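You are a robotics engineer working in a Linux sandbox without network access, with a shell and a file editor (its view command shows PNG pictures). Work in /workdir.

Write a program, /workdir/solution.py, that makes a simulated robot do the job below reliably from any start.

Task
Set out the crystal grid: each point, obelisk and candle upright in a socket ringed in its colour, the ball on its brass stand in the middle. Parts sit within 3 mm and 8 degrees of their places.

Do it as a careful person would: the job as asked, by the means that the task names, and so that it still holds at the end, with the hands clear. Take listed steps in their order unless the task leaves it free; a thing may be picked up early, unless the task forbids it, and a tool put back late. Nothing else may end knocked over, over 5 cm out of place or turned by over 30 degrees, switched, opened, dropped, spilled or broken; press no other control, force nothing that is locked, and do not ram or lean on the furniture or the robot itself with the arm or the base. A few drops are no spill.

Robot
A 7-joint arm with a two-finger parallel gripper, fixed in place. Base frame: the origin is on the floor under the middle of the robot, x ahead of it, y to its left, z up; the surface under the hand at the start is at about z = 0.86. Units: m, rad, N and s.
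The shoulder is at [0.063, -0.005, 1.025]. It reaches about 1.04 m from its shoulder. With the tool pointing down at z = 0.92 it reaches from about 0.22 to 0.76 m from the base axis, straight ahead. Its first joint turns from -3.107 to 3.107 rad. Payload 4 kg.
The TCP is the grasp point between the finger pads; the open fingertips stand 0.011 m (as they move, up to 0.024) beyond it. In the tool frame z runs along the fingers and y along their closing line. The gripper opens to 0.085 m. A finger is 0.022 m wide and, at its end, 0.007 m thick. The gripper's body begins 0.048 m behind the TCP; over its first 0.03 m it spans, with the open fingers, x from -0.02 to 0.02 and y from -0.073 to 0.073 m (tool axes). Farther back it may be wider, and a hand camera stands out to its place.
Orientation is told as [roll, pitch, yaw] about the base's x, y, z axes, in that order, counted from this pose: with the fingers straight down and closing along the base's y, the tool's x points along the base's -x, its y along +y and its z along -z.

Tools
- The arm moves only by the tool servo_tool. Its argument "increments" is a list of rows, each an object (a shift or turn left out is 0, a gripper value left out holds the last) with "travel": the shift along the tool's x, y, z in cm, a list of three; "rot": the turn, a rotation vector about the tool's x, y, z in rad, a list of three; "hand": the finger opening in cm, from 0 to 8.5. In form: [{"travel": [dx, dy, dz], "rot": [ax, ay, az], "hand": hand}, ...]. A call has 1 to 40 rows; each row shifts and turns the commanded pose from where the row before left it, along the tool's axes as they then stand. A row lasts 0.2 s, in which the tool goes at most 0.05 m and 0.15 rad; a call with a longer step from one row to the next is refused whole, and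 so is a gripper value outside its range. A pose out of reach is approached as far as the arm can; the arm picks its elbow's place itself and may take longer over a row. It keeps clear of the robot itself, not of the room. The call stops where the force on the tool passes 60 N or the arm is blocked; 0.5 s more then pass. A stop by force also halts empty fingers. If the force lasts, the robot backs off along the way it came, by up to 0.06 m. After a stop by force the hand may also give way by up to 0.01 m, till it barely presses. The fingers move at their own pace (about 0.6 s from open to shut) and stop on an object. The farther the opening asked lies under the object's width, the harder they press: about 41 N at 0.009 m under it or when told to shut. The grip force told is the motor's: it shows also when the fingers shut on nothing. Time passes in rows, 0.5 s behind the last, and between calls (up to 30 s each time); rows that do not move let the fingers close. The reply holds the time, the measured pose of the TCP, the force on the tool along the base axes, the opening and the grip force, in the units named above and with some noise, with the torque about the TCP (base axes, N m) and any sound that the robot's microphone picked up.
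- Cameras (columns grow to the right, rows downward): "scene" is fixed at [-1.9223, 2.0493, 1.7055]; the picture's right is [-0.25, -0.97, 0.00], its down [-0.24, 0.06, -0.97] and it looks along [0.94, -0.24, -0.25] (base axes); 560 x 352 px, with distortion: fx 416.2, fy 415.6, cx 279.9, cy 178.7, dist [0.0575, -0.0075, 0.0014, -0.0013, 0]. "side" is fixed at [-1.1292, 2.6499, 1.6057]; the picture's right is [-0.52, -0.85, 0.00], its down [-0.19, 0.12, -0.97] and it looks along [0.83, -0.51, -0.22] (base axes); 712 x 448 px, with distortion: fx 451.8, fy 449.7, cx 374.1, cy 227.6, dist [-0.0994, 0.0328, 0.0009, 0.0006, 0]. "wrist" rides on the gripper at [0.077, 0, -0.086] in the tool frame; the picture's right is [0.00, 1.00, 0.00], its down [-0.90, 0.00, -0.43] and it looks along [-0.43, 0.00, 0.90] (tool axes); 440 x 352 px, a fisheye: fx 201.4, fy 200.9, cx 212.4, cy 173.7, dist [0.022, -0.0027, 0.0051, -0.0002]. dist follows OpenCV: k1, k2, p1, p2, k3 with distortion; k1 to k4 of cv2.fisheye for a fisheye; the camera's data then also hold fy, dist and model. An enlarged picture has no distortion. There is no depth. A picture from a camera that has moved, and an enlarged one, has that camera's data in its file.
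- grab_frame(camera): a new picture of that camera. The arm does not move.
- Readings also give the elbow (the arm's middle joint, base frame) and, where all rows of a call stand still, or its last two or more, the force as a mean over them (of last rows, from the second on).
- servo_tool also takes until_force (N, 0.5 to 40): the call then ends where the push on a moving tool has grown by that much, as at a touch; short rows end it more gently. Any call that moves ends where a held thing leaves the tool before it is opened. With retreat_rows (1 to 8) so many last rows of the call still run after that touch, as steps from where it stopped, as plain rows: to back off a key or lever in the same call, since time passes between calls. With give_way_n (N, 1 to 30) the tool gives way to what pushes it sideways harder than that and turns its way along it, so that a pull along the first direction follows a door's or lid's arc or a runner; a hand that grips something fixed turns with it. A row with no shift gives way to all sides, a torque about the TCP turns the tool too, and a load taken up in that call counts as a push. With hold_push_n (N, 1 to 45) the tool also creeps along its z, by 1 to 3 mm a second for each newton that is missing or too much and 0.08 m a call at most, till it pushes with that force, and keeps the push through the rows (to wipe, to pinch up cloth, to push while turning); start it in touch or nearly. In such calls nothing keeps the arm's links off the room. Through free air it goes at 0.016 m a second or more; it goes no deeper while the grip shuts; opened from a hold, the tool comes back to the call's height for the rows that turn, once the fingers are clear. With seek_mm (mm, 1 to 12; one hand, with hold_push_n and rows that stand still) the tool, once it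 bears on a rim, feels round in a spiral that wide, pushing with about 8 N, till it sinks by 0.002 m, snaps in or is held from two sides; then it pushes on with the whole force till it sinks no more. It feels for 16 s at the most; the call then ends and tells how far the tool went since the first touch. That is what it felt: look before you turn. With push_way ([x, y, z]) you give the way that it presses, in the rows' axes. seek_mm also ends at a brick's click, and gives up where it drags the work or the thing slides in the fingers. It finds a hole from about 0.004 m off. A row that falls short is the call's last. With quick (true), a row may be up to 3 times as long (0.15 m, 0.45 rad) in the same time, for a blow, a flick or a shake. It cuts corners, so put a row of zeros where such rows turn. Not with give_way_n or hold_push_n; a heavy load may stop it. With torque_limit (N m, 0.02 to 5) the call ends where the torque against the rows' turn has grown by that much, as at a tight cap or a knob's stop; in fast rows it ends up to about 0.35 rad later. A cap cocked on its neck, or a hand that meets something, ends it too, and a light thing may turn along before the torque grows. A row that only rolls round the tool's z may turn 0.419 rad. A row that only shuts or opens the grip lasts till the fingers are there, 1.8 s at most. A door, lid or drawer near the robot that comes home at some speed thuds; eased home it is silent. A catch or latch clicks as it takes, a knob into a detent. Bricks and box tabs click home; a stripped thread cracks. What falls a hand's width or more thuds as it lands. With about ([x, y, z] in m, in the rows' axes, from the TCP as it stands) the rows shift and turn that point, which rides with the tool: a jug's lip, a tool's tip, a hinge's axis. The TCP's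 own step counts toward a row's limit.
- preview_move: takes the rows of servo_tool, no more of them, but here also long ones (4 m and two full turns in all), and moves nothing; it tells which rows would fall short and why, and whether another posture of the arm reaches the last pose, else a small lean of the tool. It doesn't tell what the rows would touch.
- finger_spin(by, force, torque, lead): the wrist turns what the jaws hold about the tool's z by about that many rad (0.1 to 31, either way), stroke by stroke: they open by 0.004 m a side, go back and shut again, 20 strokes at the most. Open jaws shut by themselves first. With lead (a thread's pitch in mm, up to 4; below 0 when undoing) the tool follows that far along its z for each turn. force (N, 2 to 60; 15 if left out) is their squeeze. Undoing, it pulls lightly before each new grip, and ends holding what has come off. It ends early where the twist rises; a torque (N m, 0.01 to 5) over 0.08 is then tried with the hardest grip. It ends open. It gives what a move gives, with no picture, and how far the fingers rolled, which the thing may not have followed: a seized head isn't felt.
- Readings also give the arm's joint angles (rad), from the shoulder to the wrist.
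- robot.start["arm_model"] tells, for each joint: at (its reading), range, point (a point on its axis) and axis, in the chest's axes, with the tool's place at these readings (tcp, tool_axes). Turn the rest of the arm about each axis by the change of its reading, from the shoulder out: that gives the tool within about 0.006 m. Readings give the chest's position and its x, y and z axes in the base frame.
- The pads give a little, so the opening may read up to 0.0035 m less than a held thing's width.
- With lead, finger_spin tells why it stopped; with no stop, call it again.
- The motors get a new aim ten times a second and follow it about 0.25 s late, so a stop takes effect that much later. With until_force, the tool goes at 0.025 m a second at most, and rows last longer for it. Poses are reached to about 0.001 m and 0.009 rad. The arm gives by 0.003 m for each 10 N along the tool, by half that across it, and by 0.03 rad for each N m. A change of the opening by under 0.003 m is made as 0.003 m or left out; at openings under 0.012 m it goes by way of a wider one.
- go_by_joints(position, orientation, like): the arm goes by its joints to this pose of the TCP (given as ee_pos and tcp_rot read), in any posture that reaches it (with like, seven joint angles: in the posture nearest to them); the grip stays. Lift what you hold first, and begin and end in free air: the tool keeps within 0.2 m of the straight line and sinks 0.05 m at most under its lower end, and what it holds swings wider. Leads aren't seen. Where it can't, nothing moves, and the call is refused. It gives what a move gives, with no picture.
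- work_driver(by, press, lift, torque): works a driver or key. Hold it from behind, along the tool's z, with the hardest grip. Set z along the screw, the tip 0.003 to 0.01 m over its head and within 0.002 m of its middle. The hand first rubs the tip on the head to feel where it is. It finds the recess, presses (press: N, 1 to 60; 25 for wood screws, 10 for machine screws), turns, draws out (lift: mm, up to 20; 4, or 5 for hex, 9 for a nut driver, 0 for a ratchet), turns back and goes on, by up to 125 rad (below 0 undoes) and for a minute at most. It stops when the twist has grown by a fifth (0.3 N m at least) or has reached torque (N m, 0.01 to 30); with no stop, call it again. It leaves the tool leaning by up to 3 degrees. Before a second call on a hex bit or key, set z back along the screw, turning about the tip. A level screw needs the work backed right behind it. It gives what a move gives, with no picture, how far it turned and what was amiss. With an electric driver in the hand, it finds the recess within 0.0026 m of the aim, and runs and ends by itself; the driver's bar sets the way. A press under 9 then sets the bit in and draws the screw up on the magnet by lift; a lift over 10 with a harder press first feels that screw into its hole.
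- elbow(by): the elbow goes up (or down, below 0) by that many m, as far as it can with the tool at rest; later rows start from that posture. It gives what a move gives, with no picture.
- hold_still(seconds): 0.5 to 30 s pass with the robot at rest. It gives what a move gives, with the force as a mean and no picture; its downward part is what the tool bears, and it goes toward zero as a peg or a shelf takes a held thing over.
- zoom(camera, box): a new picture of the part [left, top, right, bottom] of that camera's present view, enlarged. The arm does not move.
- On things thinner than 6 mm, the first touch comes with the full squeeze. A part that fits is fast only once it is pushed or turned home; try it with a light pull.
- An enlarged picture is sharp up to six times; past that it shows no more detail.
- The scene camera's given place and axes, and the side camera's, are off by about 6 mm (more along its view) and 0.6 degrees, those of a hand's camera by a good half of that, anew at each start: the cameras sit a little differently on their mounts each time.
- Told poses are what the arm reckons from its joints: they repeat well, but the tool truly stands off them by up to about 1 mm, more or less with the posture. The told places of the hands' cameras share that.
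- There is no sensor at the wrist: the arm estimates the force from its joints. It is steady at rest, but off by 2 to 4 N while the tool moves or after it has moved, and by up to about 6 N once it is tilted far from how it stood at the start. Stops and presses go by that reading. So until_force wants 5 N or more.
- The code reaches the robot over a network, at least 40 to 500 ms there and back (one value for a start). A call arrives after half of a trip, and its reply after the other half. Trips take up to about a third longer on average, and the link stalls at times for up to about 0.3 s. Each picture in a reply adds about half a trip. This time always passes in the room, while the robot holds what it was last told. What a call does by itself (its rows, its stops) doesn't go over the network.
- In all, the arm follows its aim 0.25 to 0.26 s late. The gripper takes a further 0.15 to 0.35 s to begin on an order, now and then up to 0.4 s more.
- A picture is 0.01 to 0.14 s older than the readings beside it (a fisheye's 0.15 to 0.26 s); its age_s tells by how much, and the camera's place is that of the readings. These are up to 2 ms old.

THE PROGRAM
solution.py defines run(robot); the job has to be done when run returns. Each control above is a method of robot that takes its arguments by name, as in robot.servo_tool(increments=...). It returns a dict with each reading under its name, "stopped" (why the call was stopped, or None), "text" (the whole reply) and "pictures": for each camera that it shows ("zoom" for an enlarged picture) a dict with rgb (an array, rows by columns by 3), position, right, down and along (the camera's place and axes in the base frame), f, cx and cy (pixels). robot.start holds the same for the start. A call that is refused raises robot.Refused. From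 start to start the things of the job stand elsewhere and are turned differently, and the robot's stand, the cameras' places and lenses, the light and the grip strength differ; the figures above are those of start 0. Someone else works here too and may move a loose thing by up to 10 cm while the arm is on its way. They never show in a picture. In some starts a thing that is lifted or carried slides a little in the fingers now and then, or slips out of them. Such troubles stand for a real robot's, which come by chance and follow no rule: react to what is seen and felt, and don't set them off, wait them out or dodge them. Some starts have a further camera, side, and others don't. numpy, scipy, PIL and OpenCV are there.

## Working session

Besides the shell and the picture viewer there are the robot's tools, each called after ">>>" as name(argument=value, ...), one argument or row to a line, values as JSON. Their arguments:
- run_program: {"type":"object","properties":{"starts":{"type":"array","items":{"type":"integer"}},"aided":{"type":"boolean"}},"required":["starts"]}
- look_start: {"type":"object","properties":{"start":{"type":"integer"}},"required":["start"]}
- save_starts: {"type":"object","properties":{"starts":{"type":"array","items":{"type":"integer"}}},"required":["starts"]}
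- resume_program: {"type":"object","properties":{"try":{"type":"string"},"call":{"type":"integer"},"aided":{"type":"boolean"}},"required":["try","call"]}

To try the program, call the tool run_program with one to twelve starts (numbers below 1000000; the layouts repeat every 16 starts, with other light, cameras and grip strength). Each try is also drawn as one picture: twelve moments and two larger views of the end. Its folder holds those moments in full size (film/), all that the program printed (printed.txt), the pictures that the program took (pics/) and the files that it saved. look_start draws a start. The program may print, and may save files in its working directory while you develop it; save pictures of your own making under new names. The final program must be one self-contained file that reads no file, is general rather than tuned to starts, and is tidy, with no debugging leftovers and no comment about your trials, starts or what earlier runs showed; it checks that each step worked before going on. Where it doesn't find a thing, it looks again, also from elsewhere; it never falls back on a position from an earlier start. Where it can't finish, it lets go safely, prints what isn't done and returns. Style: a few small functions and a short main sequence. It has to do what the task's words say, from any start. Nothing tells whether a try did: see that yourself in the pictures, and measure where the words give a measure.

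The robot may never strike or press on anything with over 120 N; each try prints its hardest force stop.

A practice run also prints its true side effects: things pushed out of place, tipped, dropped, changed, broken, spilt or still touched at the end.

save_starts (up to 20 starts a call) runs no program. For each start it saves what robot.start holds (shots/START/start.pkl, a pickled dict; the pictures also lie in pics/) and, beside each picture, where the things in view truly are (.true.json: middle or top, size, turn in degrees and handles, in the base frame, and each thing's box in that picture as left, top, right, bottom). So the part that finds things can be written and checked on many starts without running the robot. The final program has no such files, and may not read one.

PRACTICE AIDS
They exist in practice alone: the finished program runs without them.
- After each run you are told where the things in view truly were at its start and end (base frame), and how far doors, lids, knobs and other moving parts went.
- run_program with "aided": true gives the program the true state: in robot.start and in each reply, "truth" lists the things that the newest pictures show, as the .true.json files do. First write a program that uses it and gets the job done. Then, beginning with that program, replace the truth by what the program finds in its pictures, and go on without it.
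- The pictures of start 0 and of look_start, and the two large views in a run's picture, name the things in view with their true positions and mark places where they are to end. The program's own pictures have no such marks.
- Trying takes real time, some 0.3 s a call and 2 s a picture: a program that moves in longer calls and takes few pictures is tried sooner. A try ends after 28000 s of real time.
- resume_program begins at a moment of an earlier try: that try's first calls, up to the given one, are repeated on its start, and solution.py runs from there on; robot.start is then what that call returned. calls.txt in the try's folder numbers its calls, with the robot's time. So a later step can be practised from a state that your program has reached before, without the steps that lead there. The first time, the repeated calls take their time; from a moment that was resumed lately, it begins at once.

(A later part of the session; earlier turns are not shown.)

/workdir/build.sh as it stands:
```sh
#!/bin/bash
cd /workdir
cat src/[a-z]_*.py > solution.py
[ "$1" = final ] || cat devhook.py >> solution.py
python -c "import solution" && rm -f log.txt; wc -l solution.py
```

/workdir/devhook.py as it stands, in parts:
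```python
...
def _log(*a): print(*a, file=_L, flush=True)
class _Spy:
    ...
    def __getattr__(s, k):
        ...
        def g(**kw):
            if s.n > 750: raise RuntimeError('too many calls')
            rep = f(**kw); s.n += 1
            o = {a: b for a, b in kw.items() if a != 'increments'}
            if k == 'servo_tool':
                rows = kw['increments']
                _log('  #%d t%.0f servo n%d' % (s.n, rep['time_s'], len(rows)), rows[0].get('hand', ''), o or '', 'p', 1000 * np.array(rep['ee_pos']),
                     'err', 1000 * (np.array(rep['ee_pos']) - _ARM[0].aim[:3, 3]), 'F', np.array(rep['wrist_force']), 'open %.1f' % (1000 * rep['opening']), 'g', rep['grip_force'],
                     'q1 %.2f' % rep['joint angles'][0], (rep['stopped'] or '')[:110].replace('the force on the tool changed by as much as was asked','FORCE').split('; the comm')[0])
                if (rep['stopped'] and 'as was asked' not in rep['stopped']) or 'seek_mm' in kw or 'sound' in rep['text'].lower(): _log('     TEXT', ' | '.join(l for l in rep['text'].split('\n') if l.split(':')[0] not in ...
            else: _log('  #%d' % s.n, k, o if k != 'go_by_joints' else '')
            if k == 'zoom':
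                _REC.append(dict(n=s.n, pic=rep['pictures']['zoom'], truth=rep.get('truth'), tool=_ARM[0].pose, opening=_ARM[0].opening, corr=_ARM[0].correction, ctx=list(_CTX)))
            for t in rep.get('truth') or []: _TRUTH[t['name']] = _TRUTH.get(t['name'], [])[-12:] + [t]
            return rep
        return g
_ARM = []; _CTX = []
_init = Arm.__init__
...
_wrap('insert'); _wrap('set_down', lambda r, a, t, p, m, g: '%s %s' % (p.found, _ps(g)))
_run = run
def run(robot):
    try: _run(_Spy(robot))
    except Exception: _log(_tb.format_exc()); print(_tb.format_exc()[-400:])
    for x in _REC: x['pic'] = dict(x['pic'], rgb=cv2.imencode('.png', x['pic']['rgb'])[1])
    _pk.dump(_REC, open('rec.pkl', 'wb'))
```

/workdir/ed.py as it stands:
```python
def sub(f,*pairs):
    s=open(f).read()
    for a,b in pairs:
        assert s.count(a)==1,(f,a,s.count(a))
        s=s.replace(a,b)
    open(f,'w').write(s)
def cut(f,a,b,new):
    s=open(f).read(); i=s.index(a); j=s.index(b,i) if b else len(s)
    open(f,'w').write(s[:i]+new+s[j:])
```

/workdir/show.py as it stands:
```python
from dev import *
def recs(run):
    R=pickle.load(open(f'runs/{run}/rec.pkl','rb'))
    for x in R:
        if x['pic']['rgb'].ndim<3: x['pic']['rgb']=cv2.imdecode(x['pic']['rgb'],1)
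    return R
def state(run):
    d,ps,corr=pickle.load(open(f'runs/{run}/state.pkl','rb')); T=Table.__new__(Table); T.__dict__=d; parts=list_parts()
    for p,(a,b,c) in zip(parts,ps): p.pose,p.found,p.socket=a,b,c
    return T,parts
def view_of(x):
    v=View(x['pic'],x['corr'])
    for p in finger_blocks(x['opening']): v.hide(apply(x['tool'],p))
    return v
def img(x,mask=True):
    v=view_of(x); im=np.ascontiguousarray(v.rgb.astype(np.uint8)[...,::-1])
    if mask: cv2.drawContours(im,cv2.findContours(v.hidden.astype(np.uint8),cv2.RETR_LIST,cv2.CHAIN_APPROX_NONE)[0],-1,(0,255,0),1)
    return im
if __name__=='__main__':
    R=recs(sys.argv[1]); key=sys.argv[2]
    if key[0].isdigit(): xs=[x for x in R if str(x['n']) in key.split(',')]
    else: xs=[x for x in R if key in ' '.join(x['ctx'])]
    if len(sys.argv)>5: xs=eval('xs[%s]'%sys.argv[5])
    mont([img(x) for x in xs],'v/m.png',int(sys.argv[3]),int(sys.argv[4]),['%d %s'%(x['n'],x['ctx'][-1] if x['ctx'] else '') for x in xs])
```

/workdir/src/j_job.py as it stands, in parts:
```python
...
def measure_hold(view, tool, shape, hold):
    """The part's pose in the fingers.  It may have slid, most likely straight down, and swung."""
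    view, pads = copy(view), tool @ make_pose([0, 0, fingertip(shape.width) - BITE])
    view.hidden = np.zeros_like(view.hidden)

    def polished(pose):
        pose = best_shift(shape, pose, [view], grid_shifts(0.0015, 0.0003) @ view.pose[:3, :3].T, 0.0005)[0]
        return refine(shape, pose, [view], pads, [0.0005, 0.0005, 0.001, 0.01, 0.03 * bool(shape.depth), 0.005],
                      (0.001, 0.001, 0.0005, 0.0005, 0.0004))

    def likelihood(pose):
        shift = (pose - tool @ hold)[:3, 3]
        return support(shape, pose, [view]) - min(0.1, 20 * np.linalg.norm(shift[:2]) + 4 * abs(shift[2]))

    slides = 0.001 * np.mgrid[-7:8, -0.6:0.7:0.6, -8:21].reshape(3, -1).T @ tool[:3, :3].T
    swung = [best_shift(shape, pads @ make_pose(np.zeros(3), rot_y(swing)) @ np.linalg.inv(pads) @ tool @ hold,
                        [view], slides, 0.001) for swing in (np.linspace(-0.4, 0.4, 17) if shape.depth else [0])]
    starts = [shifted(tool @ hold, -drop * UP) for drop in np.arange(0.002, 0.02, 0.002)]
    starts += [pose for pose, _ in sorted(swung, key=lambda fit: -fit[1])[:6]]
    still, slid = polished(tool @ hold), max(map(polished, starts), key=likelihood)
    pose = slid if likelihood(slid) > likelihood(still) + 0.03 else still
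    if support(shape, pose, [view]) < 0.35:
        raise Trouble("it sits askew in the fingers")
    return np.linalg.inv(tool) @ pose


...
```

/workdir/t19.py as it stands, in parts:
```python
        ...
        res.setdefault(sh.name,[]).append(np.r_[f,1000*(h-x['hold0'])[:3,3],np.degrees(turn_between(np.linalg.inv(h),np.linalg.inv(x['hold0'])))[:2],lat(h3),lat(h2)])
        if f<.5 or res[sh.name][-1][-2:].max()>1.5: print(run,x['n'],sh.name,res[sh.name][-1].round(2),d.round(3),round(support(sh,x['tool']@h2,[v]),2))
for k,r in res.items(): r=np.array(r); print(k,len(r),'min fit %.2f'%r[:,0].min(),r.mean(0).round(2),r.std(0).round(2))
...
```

View /workdir/v/m.png

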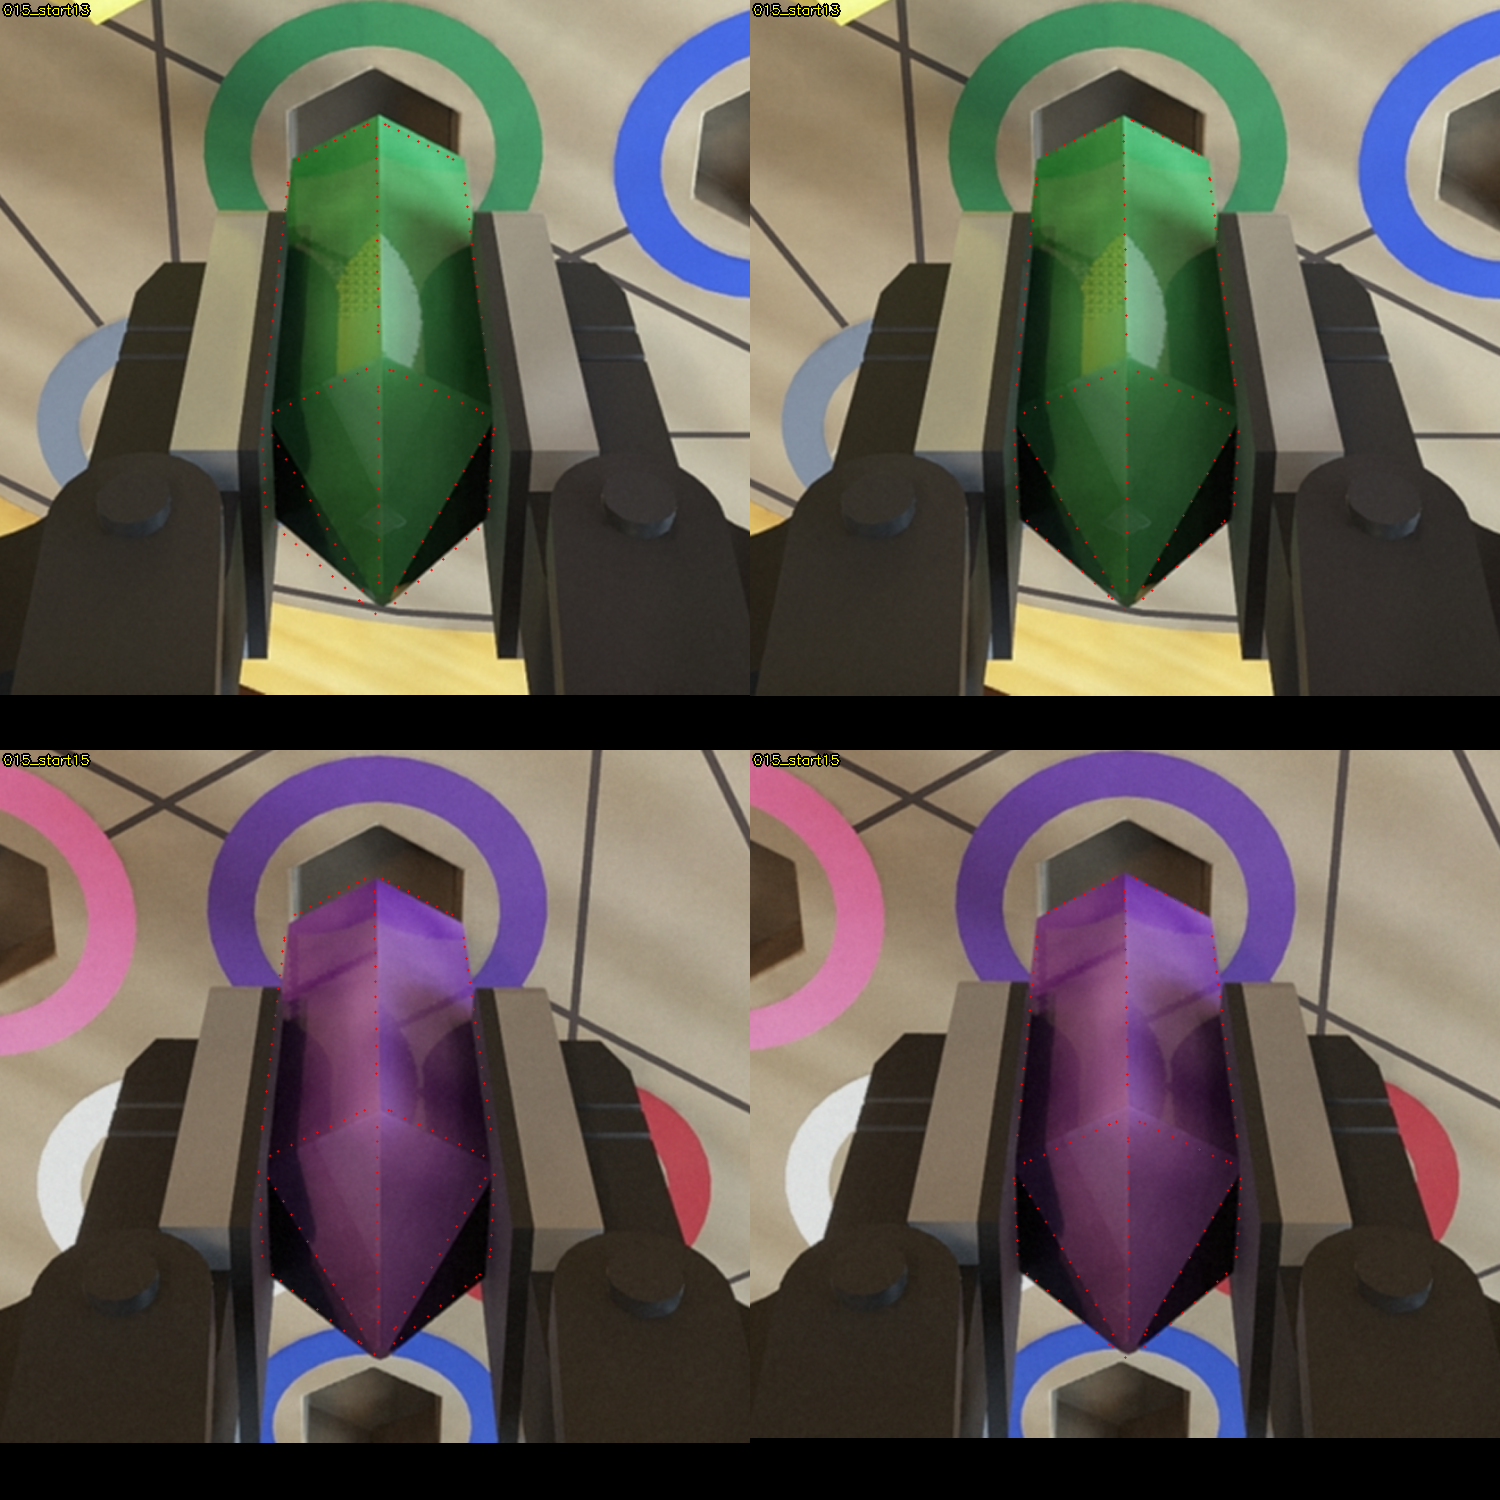

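```bash
cd /workdir && sed -i 's/likelihood(still) + 0.03/likelihood(still) + 0.06/' src/j_job.py && sed -i 's/res\[sh.name\]\[-1\]\[-2:\].max()>1.5/res[sh.name][-1][-2]>1.5 or abs(res[sh.name][-1][1:4]).max()>1.3/' t19.py && (python t19.py 015_start11 015_start13 015_start14 015_start15 > v/a.txt & python t19.py 014_start5 014_start8 014_start9 014_start10 > v/b.txt; wait); cat v/a.txt v/b.txt; ./build.sh
```

```text
015_start14 231 candle [ 0.81  1.35 -0.31 -0.1  -0.3   0.45  0.01 14.47] [-0.002  0.    -0.009  0.    -0.194  0.   ] 0.78
point 24 min fit 0.67 [ 0.77  0.    0.04 -0.54 -0.08  0.11  0.3   0.68] [0.04 0.28 0.25 0.21 0.3  0.15 0.32 0.7 ]
obelisk 12 min fit 0.78 [ 0.85  0.08  0.   -0.46 -0.21  0.06  0.16  0.2 ] [0.03 0.35 0.25 0.28 0.24 0.14 0.13 0.21]
candle 12 min fit 0.63 [ 0.72  0.03  0.07  0.24 -0.03  0.27  0.25  2.78] [0.05 0.44 0.24 0.33 0.27 0.38 0.26 4.16]
stand 4 min fit 0.73 [ 0.77  0.34 -0.09  0.21 -0.01  0.51  0.11  0.2 ] [0.04 0.44 0.22 0.03 0.18 0.28 0.13 0.26]
ball 4 min fit 0.74 [ 0.76 -0.03 -0.25  0.39  0.   -0.    0.16  0.17] [0.02 0.2  0.38 0.27 0.   0.   0.03 0.04]
0.10806989669799805
014_start9 81 point [ 0.72 -0.33 -0.54 -0.49 -0.42  0.45  1.58  1.78] [-0.     0.    -0.009  0.     0.084  0.   ] 0.77
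014_start9 246 obelisk [ 0.8  -0.19 -1.38 -0.46 -0.06  0.32  0.13  0.55] [-0.002  0.    -0.009  0.     0.046  0.   ] 0.76
point 24 min fit 0.72 [ 0.78 -0.05  0.01 -0.36  0.02  0.22  0.36  0.96] [0.04 0.27 0.49 0.34 0.41 0.16 0.39 0.93]
obelisk 12 min fit 0.74 [ 0.83  0.   -0.05 -0.38  0.09  0.09  0.11  0.24] [0.05 0.33 0.61 0.24 0.34 0.2  0.09 0.15]
candle 12 min fit 0.65 [ 0.73 -0.16  0.05  0.22  0.08  0.09  0.21  2.53] [0.04 0.47 0.5  0.33 0.16 0.23 0.16 3.14]
stand 4 min fit 0.73 [ 0.76 -0.45 -0.17  0.24  0.12  0.66  0.48  0.47] [0.02 0.25 0.39 0.35 0.28 0.31 0.28 0.34]
ball 4 min fit 0.76 [ 0.77 -0.66  0.12  0.56 -0.    0.    0.14  0.14] [0.01 0.39 0.38 0.51 0.   0.   0.06 0.06]
0.10650634765625
1486 solution.py
```

>>> run_program(
  starts=[12,16,17,18,19,22],
  aided=true,
)

```text
start 12: the program ran to its end; ended at 595 s after 349 calls; force stops 0; side effects: none; picture: runs/016_start12/film.png
truly, at the start (base frame, m): amethyst point middle [0.658, -0.207, 0.89], turned 142.0 degrees; rose quartz point middle [0.227, -0.648, 0.89], turned -105.0 degrees; citrine point middle [0.59, -0.412, 0.89], turned -73.0 degrees; aventurine point middle [0.217, -0.487, 0.89], turned 59.0 degrees; sodalite point middle [0.527, -0.15, 0.89], turned -20.0 degrees; jasper point middle [0.175, -0.621, 0.89], turned 124.0 degrees; agate obelisk middle [0.213, -0.433, 0.883], turned 149.0 degrees; spell candle middle [0.618, -0.097, 0.891], turned -86.0 degrees; agate obelisk middle [0.481, -0.229, 0.883], turned -9.0 degrees; spell candle middle [0.197, -0.573, 0.891], turned -132.0 degrees; agate obelisk middle [0.446, -0.133, 0.883], turned -156.0 degrees; spell candle middle [0.01, -0.565, 0.891], turned -45.0 degrees; ball stand middle [0.264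, -0.6, 0.876], turned 175.0 degrees; crystal ball middle [0.077, -0.531, 0.878], turned 4.0 degrees; cork ring middle [0.164, -0.519, 0.864], turned -133.0 degrees; grid board middle [0.368, -0.36, 0.87], turned -133.0 degrees
truly, at the end (base frame, m): amethyst point middle [0.405, -0.396, 0.9], turned 77.0 degrees; rose quartz point middle [0.418, -0.345, 0.9], turned -164.0 degrees; citrine point middle [0.379, -0.31, 0.9], turned -103.0 degrees; aventurine point middle [0.329, -0.325, 0.9], turned 136.0 degrees; sodalite point middle [0.318, -0.376, 0.9], turned -103.0 degrees; jasper point middle [0.356, -0.411, 0.9], turned -163.0 degrees; agate obelisk middle [0.344, -0.462, 0.893], turned 77.0 degrees; spell candle middle [0.269, -0.391, 0.901], turned -85.0 degrees; agate obelisk middle [0.467, -0.33, 0.893], turned 17.0 degrees; spell candle middle [0.443, -0.432, 0.901], turned -70.0 degrees; agate obelisk middle [0.292, -0.289, 0.893], turned -43.0 degrees; spell candle middle [0.392, -0.259, 0.901], turned -87.0 degrees; ball stand middle [0.367, -0.36, 0.887], turned -169.0 degrees; crystal ball middle [0.367, -0.36, 0.918], turned -8.0 degrees; grid board middle [0.368, -0.36, 0.87], turned -133.0 degrees; black salt jar lid middle [0.39, -0.614, 0.942], turned -145.0 degrees
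truly, parts that move: cauldron handle turns from 0 (shut) to 207 (open) degrees: -0 at the start, -0 to -0 on the way, -0 at the end
obelisk: stopped in row 5: the held thing left the tool; the commanded pose is now the measured one
The crystal grid is set out.

start 16: the program ran to its end; ended at 673 s after 313 calls; force stops 0; side effects: none; picture: runs/016_start16/film.png
truly, at the start (base frame, m): amethyst point middle [0.365, 0.488, 0.89], turned -30.0 degrees; rose quartz point middle [0.462, 0.078, 0.89], turned 34.0 degrees; citrine point middle [0.315, 0.393, 0.89], turned -89.0 degrees; aventurine point middle [0.563, 0.069, 0.89], turned 96.0 degrees; sodalite point middle [0.335, 0.526, 0.89], turned 66.0 degrees; jasper point middle [0.416, 0.046, 0.89], turned 62.0 degrees; agate obelisk middle [0.689, -0.023, 0.883], turned -155.0 degrees; spell candle middle [0.192, 0.422, 0.891], turned 50.0 degrees; agate obelisk middle [0.526, 0.414, 0.883], turned -141.0 degrees; spell candle middle [0.555, 0.286, 0.891], turned -49.0 degrees; agate obelisk middle [0.129, 0.374, 0.883], turned 49.0 degrees; spell candle middle [0.597, 0.009, 0.891], turned 58.0 degrees; ball stand middle [0.633, 0.065, 0.876], turned -59.0 degrees; crystal ball middle [0.545, -0.115, 0.878], turned 126.0 degrees; grid board middle [0.387, 0.236, 0.87], turned -48.0 degrees
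truly, at the end (base frame, m): amethyst point middle [0.426, 0.272, 0.9], turned -138.0 degrees; rose quartz point middle [0.376, 0.288, 0.9], turned 42.0 degrees; citrine point middle [0.337, 0.252, 0.9], turned -78.0 degrees; aventurine point middle [0.348, 0.202, 0.9], turned 102.0 degrees; sodalite point middle [0.398, 0.186, 0.9], turned -18.0 degrees; jasper point middle [0.436, 0.22, 0.9], turned 162.0 degrees; agate obelisk middle [0.31, 0.167, 0.893], turned 132.0 degrees; spell candle middle [0.289, 0.268, 0.901], turned -29.0 degrees; agate obelisk middle [0.486, 0.205, 0.893], turned 162.0 degrees; spell candle middle [0.409, 0.135, 0.901], turned 24.0 degrees; agate obelisk middle [0.365, 0.339, 0.893], turned 102.0 degrees; spell candle middle [0.464, 0.307, 0.901], turned 71.0 degrees; ball stand middle [0.387, 0.236, 0.887], turned 13.0 degrees; crystal ball middle [0.387, 0.236, 0.918], turned 154.0 degrees; grid board middle [0.387, 0.236, 0.87], turned -48.0 degrees; black salt jar lid middle [0.642, 0.238, 0.942], turned -59.0 degrees
truly, parts that move: cauldron handle turns from 0 (shut) to 207 (open) degrees: -0 at the start, -0 to -0 on the way, -0 at the end
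The crystal grid is set out.

start 17: the program ran to its end; ended at 518 s after 313 calls; force stops 0; side effects: none; picture: runs/016_start17/film.png
truly, at the start (base frame, m): amethyst point middle [0.77, 0.164, 0.89], turned 3.0 degrees; rose quartz point middle [0.627, -0.283, 0.89], turned -101.0 degrees; citrine point middle [0.587, 0.222, 0.89], turned -180.0 degrees; aventurine point middle [0.555, -0.301, 0.89], turned -108.0 degrees; sodalite point middle [0.472, 0.279, 0.89], turned 28.0 degrees; jasper point middle [0.566, -0.371, 0.89], turned 41.0 degrees; agate obelisk middle [0.666, -0.13, 0.883], turned -106.0 degrees; spell candle middle [0.477, 0.37, 0.891], turned 37.0 degrees; agate obelisk middle [0.535, 0.216, 0.883], turned -127.0 degrees; spell candle middle [0.523, -0.164, 0.891], turned -120.0 degrees; agate obelisk middle [0.699, 0.209, 0.883], turned 151.0 degrees; spell candle middle [0.474, -0.184, 0.891], turned -73.0 degrees; ball stand middle [0.789, -0.018, 0.876], turned 58.0 degrees; crystal ball middle [0.49, -0.311, 0.878], turned -178.0 degrees; grid board middle [0.563, 0.043, 0.87], turned -89.0 degrees; stand block middle [0.608, -0.141, 0.867], turned -89.0 degrees
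truly, at the end (base frame, m): amethyst point middle [0.615, 0.044, 0.9], turned 62.0 degrees; rose quartz point middle [0.589, 0.088, 0.9], turned -58.0 degrees; citrine point middle [0.537, 0.087, 0.9], turned -179.0 degrees; aventurine point middle [0.511, 0.042, 0.9], turned -59.0 degrees; sodalite point middle [0.539, -0.003, 0.9], turned -58.0 degrees; jasper point middle [0.591, -0.001, 0.9], turned 1.0 degrees; agate obelisk middle [0.46, 0.04, 0.893], turned -89.0 degrees; spell candle middle [0.668, 0.046, 0.901], turned -6.0 degrees; agate obelisk middle [0.613, 0.135, 0.893], turned -118.0 degrees; spell candle middle [0.514, -0.048, 0.901], turned -29.0 degrees; agate obelisk middle [0.618, -0.046, 0.893], turned 31.0 degrees; spell candle middle [0.51, 0.131, 0.901], turned -116.0 degrees; ball stand middle [0.564, 0.043, 0.887], turned 120.0 degrees; crystal ball middle [0.564, 0.043, 0.918], turned -117.0 degrees; grid board middle [0.564, 0.043, 0.87], turned -89.0 degrees; stand block middle [0.608, -0.141, 0.867], turned -89.0 degrees
truly, parts that move: cauldron handle turns from 0 (shut) to 207 (open) degrees: -0 at the start, -0 to -0 on the way, -0 at the end
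The crystal grid is set out.

start 18: the program ran to its end; ended at 568 s after 310 calls; force stops 0; side effects: none; picture: runs/016_start18/film.png
truly, at the start (base frame, m): amethyst point middle [0.362, 0.63, 0.89], turned -136.0 degrees; rose quartz point middle [0.495, 0.091, 0.89], turned 158.0 degrees; citrine point middle [0.456, 0.484, 0.89], turned -133.0 degrees; aventurine point middle [0.456, -0.033, 0.89], turned -33.0 degrees; sodalite point middle [0.551, 0.52, 0.89], turned -21.0 degrees; jasper point middle [0.563, 0.047, 0.89], turned -83.0 degrees; agate obelisk middle [0.532, -0.061, 0.883], turned 79.0 degrees; spell candle middle [0.506, 0.459, 0.891], turned 56.0 degrees; agate obelisk middle [0.555, 0.461, 0.883], turned 82.0 degrees; spell candle middle [0.572, -0.133, 0.891], turned -173.0 degrees; agate obelisk middle [0.626, 0.625, 0.883], turned 50.0 degrees; spell candle middle [0.466, -0.088, 0.891], turned -126.0 degrees; ball stand middle [0.622, -0.032, 0.876], turned -54.0 degrees; crystal ball middle [0.441, 0.074, 0.878], turned 59.0 degrees; cork ring middle [0.519, 0.02, 0.864], turned -82.0 degrees; stand block middle [0.588, 0.1, 0.867], turned -82.0 degrees
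truly, at the end (base frame, m): amethyst point middle [0.575, 0.285, 0.9], turned -172.0 degrees; rose quartz point middle [0.542, 0.326, 0.9], turned 128.0 degrees; citrine point middle [0.491, 0.319, 0.9], turned 128.0 degrees; aventurine point middle [0.471, 0.27, 0.9], turned 68.0 degrees; sodalite point middle [0.503, 0.229, 0.9], turned 8.0 degrees; jasper point middle [0.555, 0.237, 0.9], turned -112.0 degrees; agate obelisk middle [0.586, 0.196, 0.893], turned 38.0 degrees; spell candle middle [0.484, 0.182, 0.901], turned 63.0 degrees; agate obelisk middle [0.419, 0.263, 0.893], turned 98.0 degrees; spell candle middle [0.626, 0.292, 0.901], turned 105.0 degrees; agate obelisk middle [0.561, 0.375, 0.893], turned -22.0 degrees; spell candle middle [0.459, 0.36, 0.901], turned -13.0 degrees; crystal ball middle [0.523, 0.277, 0.918], turned 126.0 degrees; grid board middle [0.523, 0.278, 0.87], turned -82.0 degrees; stand block middle [0.588, 0.1, 0.867], turned -82.0 degrees; cork ring middle [0.519, 0.02, 0.864], turned -82.0 degrees
truly, parts that move: cauldron handle turns from 0 (shut) to 207 (open) degrees: -0 at the start, -0 to -0 on the way, -0 at the end
The crystal grid is set out.

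start 19: the program ran to its end; ended at 596 s after 309 calls; force stops 0; side effects: none; picture: runs/016_start19/film.png
truly, at the start (base frame, m): amethyst point middle [0.529, 0.31, 0.89], turned 158.0 degrees; rose quartz point middle [0.411, -0.353, 0.89], turned -92.0 degrees; citrine point middle [0.55, 0.182, 0.89], turned -169.0 degrees; aventurine point middle [0.46, -0.345, 0.89], turned -15.0 degrees; sodalite point middle [0.636, 0.186, 0.89], turned -71.0 degrees; jasper point middle [0.608, -0.319, 0.89], turned -76.0 degrees; agate obelisk middle [0.515, -0.22, 0.883], turned 4.0 degrees; spell candle middle [0.6, 0.146, 0.891], turned -143.0 degrees; agate obelisk middle [0.593, 0.225, 0.883], turned 23.0 degrees; spell candle middle [0.504, -0.173, 0.891], turned -102.0 degrees; agate obelisk middle [0.743, 0.044, 0.883], turned 137.0 degrees; spell candle middle [0.562, -0.262, 0.891], turned 176.0 degrees; ball stand middle [0.658, -0.227, 0.876], turned 158.0 degrees; crystal ball middle [0.429, -0.284, 0.878], turned -111.0 degrees
truly, at the end (base frame, m): amethyst point middle [0.611, -0.015, 0.9], turned 175.0 degrees; rose quartz point middle [0.589, 0.031, 0.9], turned -125.0 degrees; citrine point middle [0.538, 0.036, 0.9], turned -125.0 degrees; aventurine point middle [0.508, -0.006, 0.9], turned 55.0 degrees; sodalite point middle [0.53, -0.054, 0.9], turned 175.0 degrees; jasper point middle [0.581, -0.059, 0.9], turned -65.0 degrees; agate obelisk middle [0.619, 0.075, 0.893], turned 145.0 degrees; spell candle middle [0.516, 0.083, 0.901], turned 152.0 degrees; agate obelisk middle [0.604, -0.106, 0.893], turned 25.0 degrees; spell candle middle [0.664, -0.021, 0.901], turned -61.0 degrees; agate obelisk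 middle [0.457, -0.003, 0.893], turned 85.0 degrees; spell candle middle [0.5, -0.096, 0.901], turned -70.0 degrees; crystal ball middle [0.56, -0.012, 0.918], turned -72.0 degrees; grid board middle [0.56, -0.011, 0.87], turned -95.0 degrees; stand block middle [0.583, -0.199, 0.867], turned -95.0 degrees; black salt jar lid middle [0.734, -0.197, 0.942], turned -106.0 degrees
truly, parts that move: cauldron handle turns from 0 (shut) to 207 (open) degrees: -0 at the start, -0 to -0 on the way, -0 at the end
The crystal grid is set out.

start 22: the program ran to its end; ended at 663 s after 354 calls; force stops 0; side effects: none; picture: runs/016_start22/film.png
truly, at the start (base frame, m): amethyst point middle [0.642, 0.325, 0.89], turned -153.0 degrees; rose quartz point middle [0.676, -0.225, 0.89], turned 50.0 degrees; citrine point middle [0.764, 0.184, 0.89], turned 180.0 degrees; aventurine point middle [0.702, -0.3, 0.89], turned -48.0 degrees; sodalite point middle [0.458, 0.291, 0.89], turned -177.0 degrees; jasper point middle [0.528, -0.296, 0.89], turned 88.0 degrees; agate obelisk middle [0.628, -0.297, 0.883], turned -21.0 degrees; spell candle middle [0.782, 0.236, 0.891], turned -103.0 degrees; agate obelisk middle [0.593, 0.352, 0.883], turned 39.0 degrees; spell candle middle [0.487, -0.216, 0.891], turned -109.0 degrees; agate obelisk middle [0.436, 0.392, 0.883], turned 70.0 degrees; spell candle middle [0.588, -0.235, 0.891], turned 139.0 degrees; ball stand middle [0.65, -0.148, 0.876], turned 44.0 degrees; crystal ball middle [0.532, -0.095, 0.878], turned -51.0 degrees; cork ring middle [0.576, -0.16, 0.864], turned -84.0 degrees; stand block middle [0.648, -0.083, 0.867], turned -84.0 degrees
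truly, at the end (base frame, m): amethyst point middle [0.642, 0.103, 0.9], turned -114.0 degrees; rose quartz point middle [0.612, 0.145, 0.9], turned 66.0 degrees; citrine point middle [0.559, 0.14, 0.9], turned -174.0 degrees; aventurine point middle [0.538, 0.093, 0.9], turned 6.0 degrees; sodalite point middle [0.569, 0.05, 0.9], turned 6.0 degrees; jasper point middle [0.621, 0.056, 0.9], turned 126.0 degrees; agate obelisk middle [0.632, 0.193, 0.893], turned 65.0 degrees; spell candle middle [0.528, 0.182, 0.901], turned -157.0 degrees; agate obelisk middle [0.487, 0.087, 0.893], turned 6.0 degrees; spell candle middle [0.547, 0.002, 0.901], turned -28.0 degrees; agate obelisk middle [0.651, 0.012, 0.893], turned -54.0 degrees; spell candle middle [0.693, 0.108, 0.901], turned 175.0 degrees; crystal ball middle [0.589, 0.098, 0.918], turned 29.0 degrees; grid board middle [0.59, 0.097, 0.87], turned -84.0 degrees; stand block middle [0.648, -0.083, 0.867], turned -84.0 degrees; black salt jar lid middle [0.796, -0.053, 0.942], turned -96.0 degrees
truly, parts that move: cauldron handle turns from 0 (shut) to 207 (open) degrees: -0 at the start, -0 to -0 on the way, -0 at the end
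sodalite point: stopped in row 7: the held thing left the tool; the commanded pose is now the measured one
The crystal grid is set out.
```

```bash
cd /workdir; python sm.py 016 | grep -v "^ *#[0-9]* $"; grep -h "> advance\|TROUBLE\|set_down\|choose_move" runs/016_start22/log.txt | grep -A14 "advance:soda" | grep -v "> choose" | cut -c1-150 | head -30
```

```text
016_start12 {'sight': 0.63, 'close': 0.86, 'board': 0.84, 'hold': 0.7, 'seat1': 0.78, 'seat3': 0.53}
     #194 obel insert stopped in row 5: the held thing left the tool; the commanded pose is now
     #205 sight 0.5 obelisk MISSING 0.69
     #205 sight 0.36 obel [ 440. -172. 870.] 0.76 TILT 92
016_start16 {'sight': 0.65, 'close': 0.81, 'board': 0.83, 'hold': 0.68, 'seat1': 0.77, 'seat3': 0.53}
016_start17 {'sight': 0.64, 'close': 0.64, 'board': 0.83, 'hold': 0.65, 'seat1': 0.78, 'seat3': 0.42}
     #105 rose seek [-0.001, -0.0003, -0.0092]
016_start18 {'sight': 0.62, 'close': 0.76, 'board': 0.8, 'hold': 0.63, 'seat1': 0.72, 'seat3': 0.51}
016_start19 {'sight': 0.63, 'close': 0.81, 'board': 0.82, 'hold': 0.62, 'seat1': 0.71, 'seat3': 0.49}
     #201 obel seek [-0.0002, -0.0011, -0.0092]
     #206 obel cost 9.20 w 20 tilt 0/0
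016_start22 {'sight': 0.63, 'close': 0.78, 'board': 0.83, 'hold': 0.72, 'seat1': 0.71, 'seat3': 0.5}
     #147 soda insert stopped in row 7: the held thing left the tool; the commanded pose is now
     #157 sight 0.5 sodalite point MISSING 0.23
     #157 sight 0.36 soda [474. 219. 870.] 0.68 TILT 90
> advance:sodalite point
< choose_move 0.0s cost 0.15 w 20 tilt 0/0 q[ 0.63  0.57  0.    1.56 -0.    1.02 -0.05] goalq[ 0.1   0.59  0.    1.48 -0.    1.07 -0.52] goalz 1.0
< choose_move 0.1s cost 0.15 w 20 tilt 0/0 q[ 0.63  0.57  0.    1.56 -0.    1.02 -0.06] goalq[ 0.1   0.59  0.    1.48 -0.    1.07 -0.52] goalz 1.0
! TROUBLE insert stopped in row 7: the held thing left the tool; the commanded pose is now the measured one 
! TROUBLE advance stopped in row 7: the held thing left the tool; the commanded pose is now the measured one 
> advance:sodalite point
< choose_move 3.1s cost 5.88 w 23 tilt 0/0 q[ 0.49  0.54  0.    1.67 -0.    0.92 -0.18] goalq[ 0.6   0.67  0.    1.44 -0.    1.04  0.98] goalz 0.0
< choose_move 3.0s cost 5.88 w 23 tilt 0/0 q[ 0.49  0.54  0.    1.68 -0.    0.92 -0.18] goalq[ 0.6   0.67  0.    1.44 -0.    1.04  0.98] goalz 0.0
> set_down:sodalite point
< set_down 0.0s True [499.66 323.   870.2 ] r[ 69.28 -69.28  69.28]
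> advance:sodalite point
< choose_move 0.2s cost 2.53 w 23 tilt -30/60 q[ 0.29  0.59  0.    1.75 -0.74  0.79 -1.33] goalq[ 0.48  1.21  0.    0.75 -0.97  1.62  2.06] goalz 1.0
< choose_move 0.2s cost 2.53 w 23 tilt -30/60 q[ 0.3   0.59  0.    1.75 -0.74  0.79 -1.34] goalq[ 0.48  1.21  0.    0.75 -0.97  1.62  2.06] goalz 1.0
> set_down:sodalite point
< set_down 0.1s True [464.66 518.   860.2 ] r[  0.   0. 135.]
> advance:sodalite point
< choose_move 0.0s cost 0.96 w 20 tilt 10/10 q[ 0.92  0.81  0.    1.1   0.03  1.06 -0.14] goalq[ 0.16  0.5   0.    1.66  0.13  0.84 -0.66] goalz 1.0
< choose_move 0.0s cost 0.96 w 20 tilt 10/10 q[ 0.92  0.81  0.    1.1   0.03  1.06 -0.14] goalq[ 0.16  0.5   0.    1.66  0.13  0.84 -0.66] goalz 1.0
> advance:jasper point
< choose_move 0.1s cost 0.32 w 20 tilt 0/0 q[-0.56  0.69  0.    1.32 -0.    1.13  0.52] goalq[ 0.1   0.71  0.    1.26 -0.    1.18  0.52] goalz 1.0
< choose_move 0.1s cost 0.32 w 20 tilt 0/0 q[-0.56  0.69  0.    1.32 -0.    1.13  0.53] goalq[ 0.1   0.71  0.    1.26 -0.    1.18  0.52] goalz 1.0
> advance:obelisk
< choose_move 0.0s cost 0.04 w 20 tilt 0/0 q[ 0.59  0.92  0.    0.89 -0.    1.34  0.11] goalq[ 0.2   0.45  0.    1.76 -0.    0.94 -0.1 ] goalz 1.0
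< choose_move 0.1s cost 0.04 w 20 tilt 0/0 q[ 0.58  0.91  0.    0.89 -0.    1.34  0.1 ] goalq[ 0.2   0.45  0.    1.76 -0.    0.94 -0.1 ] goalz 1.0
```

```bash
cd /workdir && grep -h -B1 -A1 "left the tool" runs/01[46]*/log.txt | grep -v TROUBLE | sed 's/  */ /g' | cut -c1-200; cat > e1.py <<'EOF'
from ed import *
sub('devhook.py',("""            if s.n > 750: raise RuntimeError('too many calls')
            rep = f(**kw); s.n += 1
""","""            if s.n > (1500 if _STRESS else 750) or _time.process_time() > 1500: raise RuntimeError('too many calls')
            drop = k == 'servo_tool' and _STRESS and _CTX and _CTX[-1].startswith('insert') and len(kw) == 1 and _DUE and np.linalg.norm(sum(np.array(r['rot']) for r in kw['increments'])) > 0.03
            if drop:
                _DUE.clear(); at = _RNG.integers(max(1, len(kw['increments']) - 3)); kw['increments'] = kw['increments'][:at + 4]
                kw['increments'][at]['hand'] = 100 * _ARM[0].opening + 0.8; _log('  DROP', at)
            rep = f(**kw); s.n += 1
            if drop: rep = dict(rep, stopped='TEST DROP', grip_force=0)
"""),("_ARM = []; _CTX = []","_ARM = []; _CTX = []; _DUE = []; _DROPPED = []; _RNG = np.random.default_rng()\n_STRESS = 1.0"),
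("_run = run\n","""_ins = insert
def insert(arm, table, parts, part, move):
    _DUE.clear()
    if part not in _DROPPED and _RNG.random() < _STRESS: _DUE.append(1)
    _DROPPED.append(part); _ins(arm, table, parts, part, move)
_run = run
"""),
("_REC.append(dict(n=s.n, pic=rep['pictures']['zoom'],","_REC.append(dict(n=s.n, pic=dict(rep['pictures']['zoom'], rgb=cv2.imencode('.png', rep['pictures']['zoom']['rgb'])[1]),"),
("    for x in _REC: x['pic'] = dict(x['pic'], rgb=cv2.imencode('.png', x['pic']['rgb'])[1])\n",""))
EOF
python e1.py; ./build.sh; df -h . | tail -1
```

```text
> insert:sodalite point
 #144 t269 servo n6 p [ 574.4 450.9 1007.9] err [ 0.45 0.06 -3.01] F [-1.4 -0.1 1.8] open 0.0 g 23.9 q1 0.74 stopped in row 6: the held thing left the tool
 TEXT stopped in row 6: the held thing left the tool; the commanded pose is now the measured one
> free_hand
--
 #158 t315 servo n6 p [ 612.9 313.5 1009. ] err [-0.42 0.12 -1.3 ] F [ 1.5 0.7 -0.6] open 20.0 g 31.6 q1 0.43 
 #159 t318 servo n15 p [ 566.6 23.9 1009.7] err [ 4.48 5.28 -0.6 ] F [ 1.8 0.7 -0.7] open 0.0 g 25.5 q1 0.01 stopped in row 13: the held thing left the tool
 TEXT heard: thud | stopped in row 13: the held thing left the tool; the commanded pose is now the measured one
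> free_hand
--
> insert:obelisk
 #194 t326 servo n6 p [ 443.2 -132.6 985. ] err [ -1.84 0.04 -21.36] F [ 1.7 -0.5 -0.1] open 0.0 g 20.0 q1 -0.77 stopped in row 5: the held thing left the tool
 TEXT stopped in row 5: the held thing left the tool; the commanded pose is now the measured one
> free_hand
--
 #146 t267 servo n6 p [ 459.2 291.1 1010.3] err [ 1.27 -0.25 -0.2 ] F [ 2. -0.3 -1. ] open 20.0 g 29.6 q1 0.30 
 #147 t269 servo n13 p [ 530.1 179. 1009.7] err [-39.16 128.53 -0.8 ] F [-0.3 -0.3 0.3] open 0.0 g 24.2 q1 0.13 stopped in row 7: the held thing left the tool
 TEXT heard: thud | stopped in row 7: the held thing left the tool; the commanded pose is now the measured one
> free_hand
1496 solution.py
/dev/vda        252G  2.8G   79G   4% /
```

>>> run_program(
  starts=[1,4],
  aided=true,
)

```text
start 1: the program ran to its end; ended at 1807 s after 870 calls; force stops 0; side effects: none; picture: runs/017_start1/film.png
truly, at the start (base frame, m): amethyst point middle [0.77, 0.164, 0.89], turned 3.0 degrees; rose quartz point middle [0.627, -0.283, 0.89], turned -101.0 degrees; citrine point middle [0.587, 0.222, 0.89], turned -180.0 degrees; aventurine point middle [0.555, -0.301, 0.89], turned -108.0 degrees; sodalite point middle [0.472, 0.279, 0.89], turned 28.0 degrees; jasper point middle [0.566, -0.371, 0.89], turned 41.0 degrees; agate obelisk middle [0.666, -0.13, 0.883], turned -106.0 degrees; spell candle middle [0.477, 0.37, 0.891], turned 37.0 degrees; agate obelisk middle [0.535, 0.216, 0.883], turned -127.0 degrees; spell candle middle [0.523, -0.164, 0.891], turned -120.0 degrees; agate obelisk middle [0.699, 0.209, 0.883], turned 151.0 degrees; spell candle middle [0.474, -0.184, 0.891], turned -73.0 degrees; ball stand middle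 [0.789, -0.018, 0.876], turned 58.0 degrees; crystal ball middle [0.49, -0.311, 0.878], turned -178.0 degrees; grid board middle [0.563, 0.043, 0.87], turned -89.0 degrees; stand block middle [0.608, -0.141, 0.867], turned -89.0 degrees
truly, at the end (base frame, m): amethyst point middle [0.615, 0.044, 0.9], turned 1.0 degrees; rose quartz point middle [0.683, -0.149, 0.87], turned -64.0 degrees; citrine point middle [0.536, 0.087, 0.9], turned -180.0 degrees; aventurine point middle [0.511, 0.041, 0.9], turned -59.0 degrees; sodalite point middle [0.538, -0.003, 0.9], turned 1.0 degrees; jasper point middle [0.629, -0.113, 0.87], turned 47.0 degrees; agate obelisk middle [0.616, -0.047, 0.893], turned -148.0 degrees; spell candle middle [0.667, 0.044, 0.901], turned -36.0 degrees; agate obelisk middle [0.613, 0.134, 0.893], turned -29.0 degrees; spell candle middle [0.51, 0.132, 0.901], turned -116.0 degrees; agate obelisk middle [0.459, 0.041, 0.893], turned 91.0 degrees; spell candle middle [0.513, -0.048, 0.901], turned -23.0 degrees; ball stand middle [0.563, 0.043, 0.887], turned -147.0 degrees; crystal ball middle [0.563, 0.043, 0.918], turned -43.0 degrees; grid board middle [0.563, 0.042, 0.87], turned -89.0 degrees; stand block middle [0.605, -0.149, 0.867], turned -90.0 degrees
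truly, parts that move: cauldron handle turns from 0 (shut) to 207 (open) degrees: -0 at the start, -0 to -0 on the way, -0 at the end
amethyst point: TEST DROP
rose quartz point: TEST DROP
rose quartz point: there is no safe way to take it
aventurine point: TEST DROP
sodalite point: TEST DROP
jasper point: TEST DROP
jasper point: there is no safe way to take it
obelisk: it is not where it was
obelisk: TEST DROP
obelisk: TEST DROP
obelisk: it is not where it was
obelisk: it is not to be seen
obelisk: there is no safe way to take it
candle: TEST DROP
candle: TEST DROP
candle: TEST DROP
stand: TEST DROP
ball: TEST DROP
rose quartz point: the fingers met something
rose quartz point: there is no safe way to take it
jasper point: the fingers met something
jasper point: there is no safe way to take it
obelisk: there is no safe way to take it
rose quartz point: the fingers met something
rose quartz point: the fingers met something
rose quartz point: the fingers met something
rose quartz point: there is no safe way to take it
jasper point: the fingers met something
jasper point: the fingers met something
jasper point: the fingers met something
jasper point: there is no safe way to take it
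obelisk: TEST DROP
Not in place: rose quartz point, jasper point

start 4: the program ran to its end; ended at 1597 s after 843 calls; force stops 0; side effects: cg ball on the floor; picture: runs/017_start4/film.png
truly, at the start (base frame, m): amethyst point middle [0.494, 0.382, 0.89], turned 180.0 degrees; rose quartz point middle [0.667, -0.221, 0.89], turned -16.0 degrees; citrine point middle [0.55, 0.382, 0.89], turned 175.0 degrees; aventurine point middle [0.599, -0.232, 0.89], turned -96.0 degrees; sodalite point middle [0.533, 0.455, 0.89], turned -125.0 degrees; jasper point middle [0.556, -0.037, 0.89], turned 47.0 degrees; agate obelisk middle [0.498, -0.041, 0.883], turned -6.0 degrees; spell candle middle [0.598, 0.431, 0.891], turned -178.0 degrees; agate obelisk middle [0.741, 0.31, 0.883], turned 54.0 degrees; spell candle middle [0.798, 0.082, 0.891], turned 112.0 degrees; agate obelisk middle [0.647, 0.384, 0.883], turned 128.0 degrees; spell candle middle [0.492, -0.14, 0.891], turned 17.0 degrees; ball stand middle [0.56, -0.118, 0.876], turned 170.0 degrees; crystal ball middle [0.647, -0.124, 0.878], turned -149.0 degrees; grid board middle [0.576, 0.161, 0.87], turned -85.0 degrees
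truly, at the end (base frame, m): amethyst point middle [0.628, 0.166, 0.9], turned -175.0 degrees; rose quartz point middle [0.598, 0.207, 0.9], turned -174.0 degrees; citrine point middle [0.547, 0.203, 0.9], turned -175.0 degrees; aventurine point middle [0.524, 0.156, 0.9], turned -115.0 degrees; sodalite point middle [0.554, 0.113, 0.9], turned -175.0 degrees; jasper point middle [0.606, 0.118, 0.9], turned 125.0 degrees; agate obelisk middle [0.637, 0.075, 0.893], turned -54.0 degrees; spell candle middle [0.68, 0.17, 0.901], turned 145.0 degrees; agate obelisk middle [0.688, 0.256, 0.869], turned 180.0 degrees; spell candle middle [0.533, 0.066, 0.901], turned -146.0 degrees; agate obelisk middle [0.62, 0.255, 0.893], turned 155.0 degrees; spell candle middle [0.516, 0.246, 0.901], turned -165.0 degrees; ball stand middle [0.576, 0.16, 0.887], turned 39.0 degrees; crystal ball middle [0.419, -0.371, 0.018], turned 36.0 degrees; grid board middle [0.576, 0.161, 0.87], turned -85.0 degrees; stand block middle [0.633, -0.02, 0.867], turned -85.0 degrees
truly, parts that move: cauldron handle turns from 0 (shut) to 207 (open) degrees: -0 at the start, -0 to -0 on the way, -0 at the end
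amethyst point: TEST DROP
rose quartz point: TEST DROP
citrine point: TEST DROP
aventurine point: TEST DROP
sodalite point: TEST DROP
jasper point: TEST DROP
obelisk: TEST DROP
obelisk: TEST DROP
obelisk: there is no safe way to take it
obelisk: TEST DROP
candle: TEST DROP
candle: TEST DROP
candle: TEST DROP
stand: TEST DROP
ball: TEST DROP
ball: the grip missed it
ball: it is not to be seen
obelisk: there is no safe way to take it
ball: it is not to be seen
obelisk: there is no safe way to take it
ball: it is not to be seen
Not in place: obelisk, ball
```

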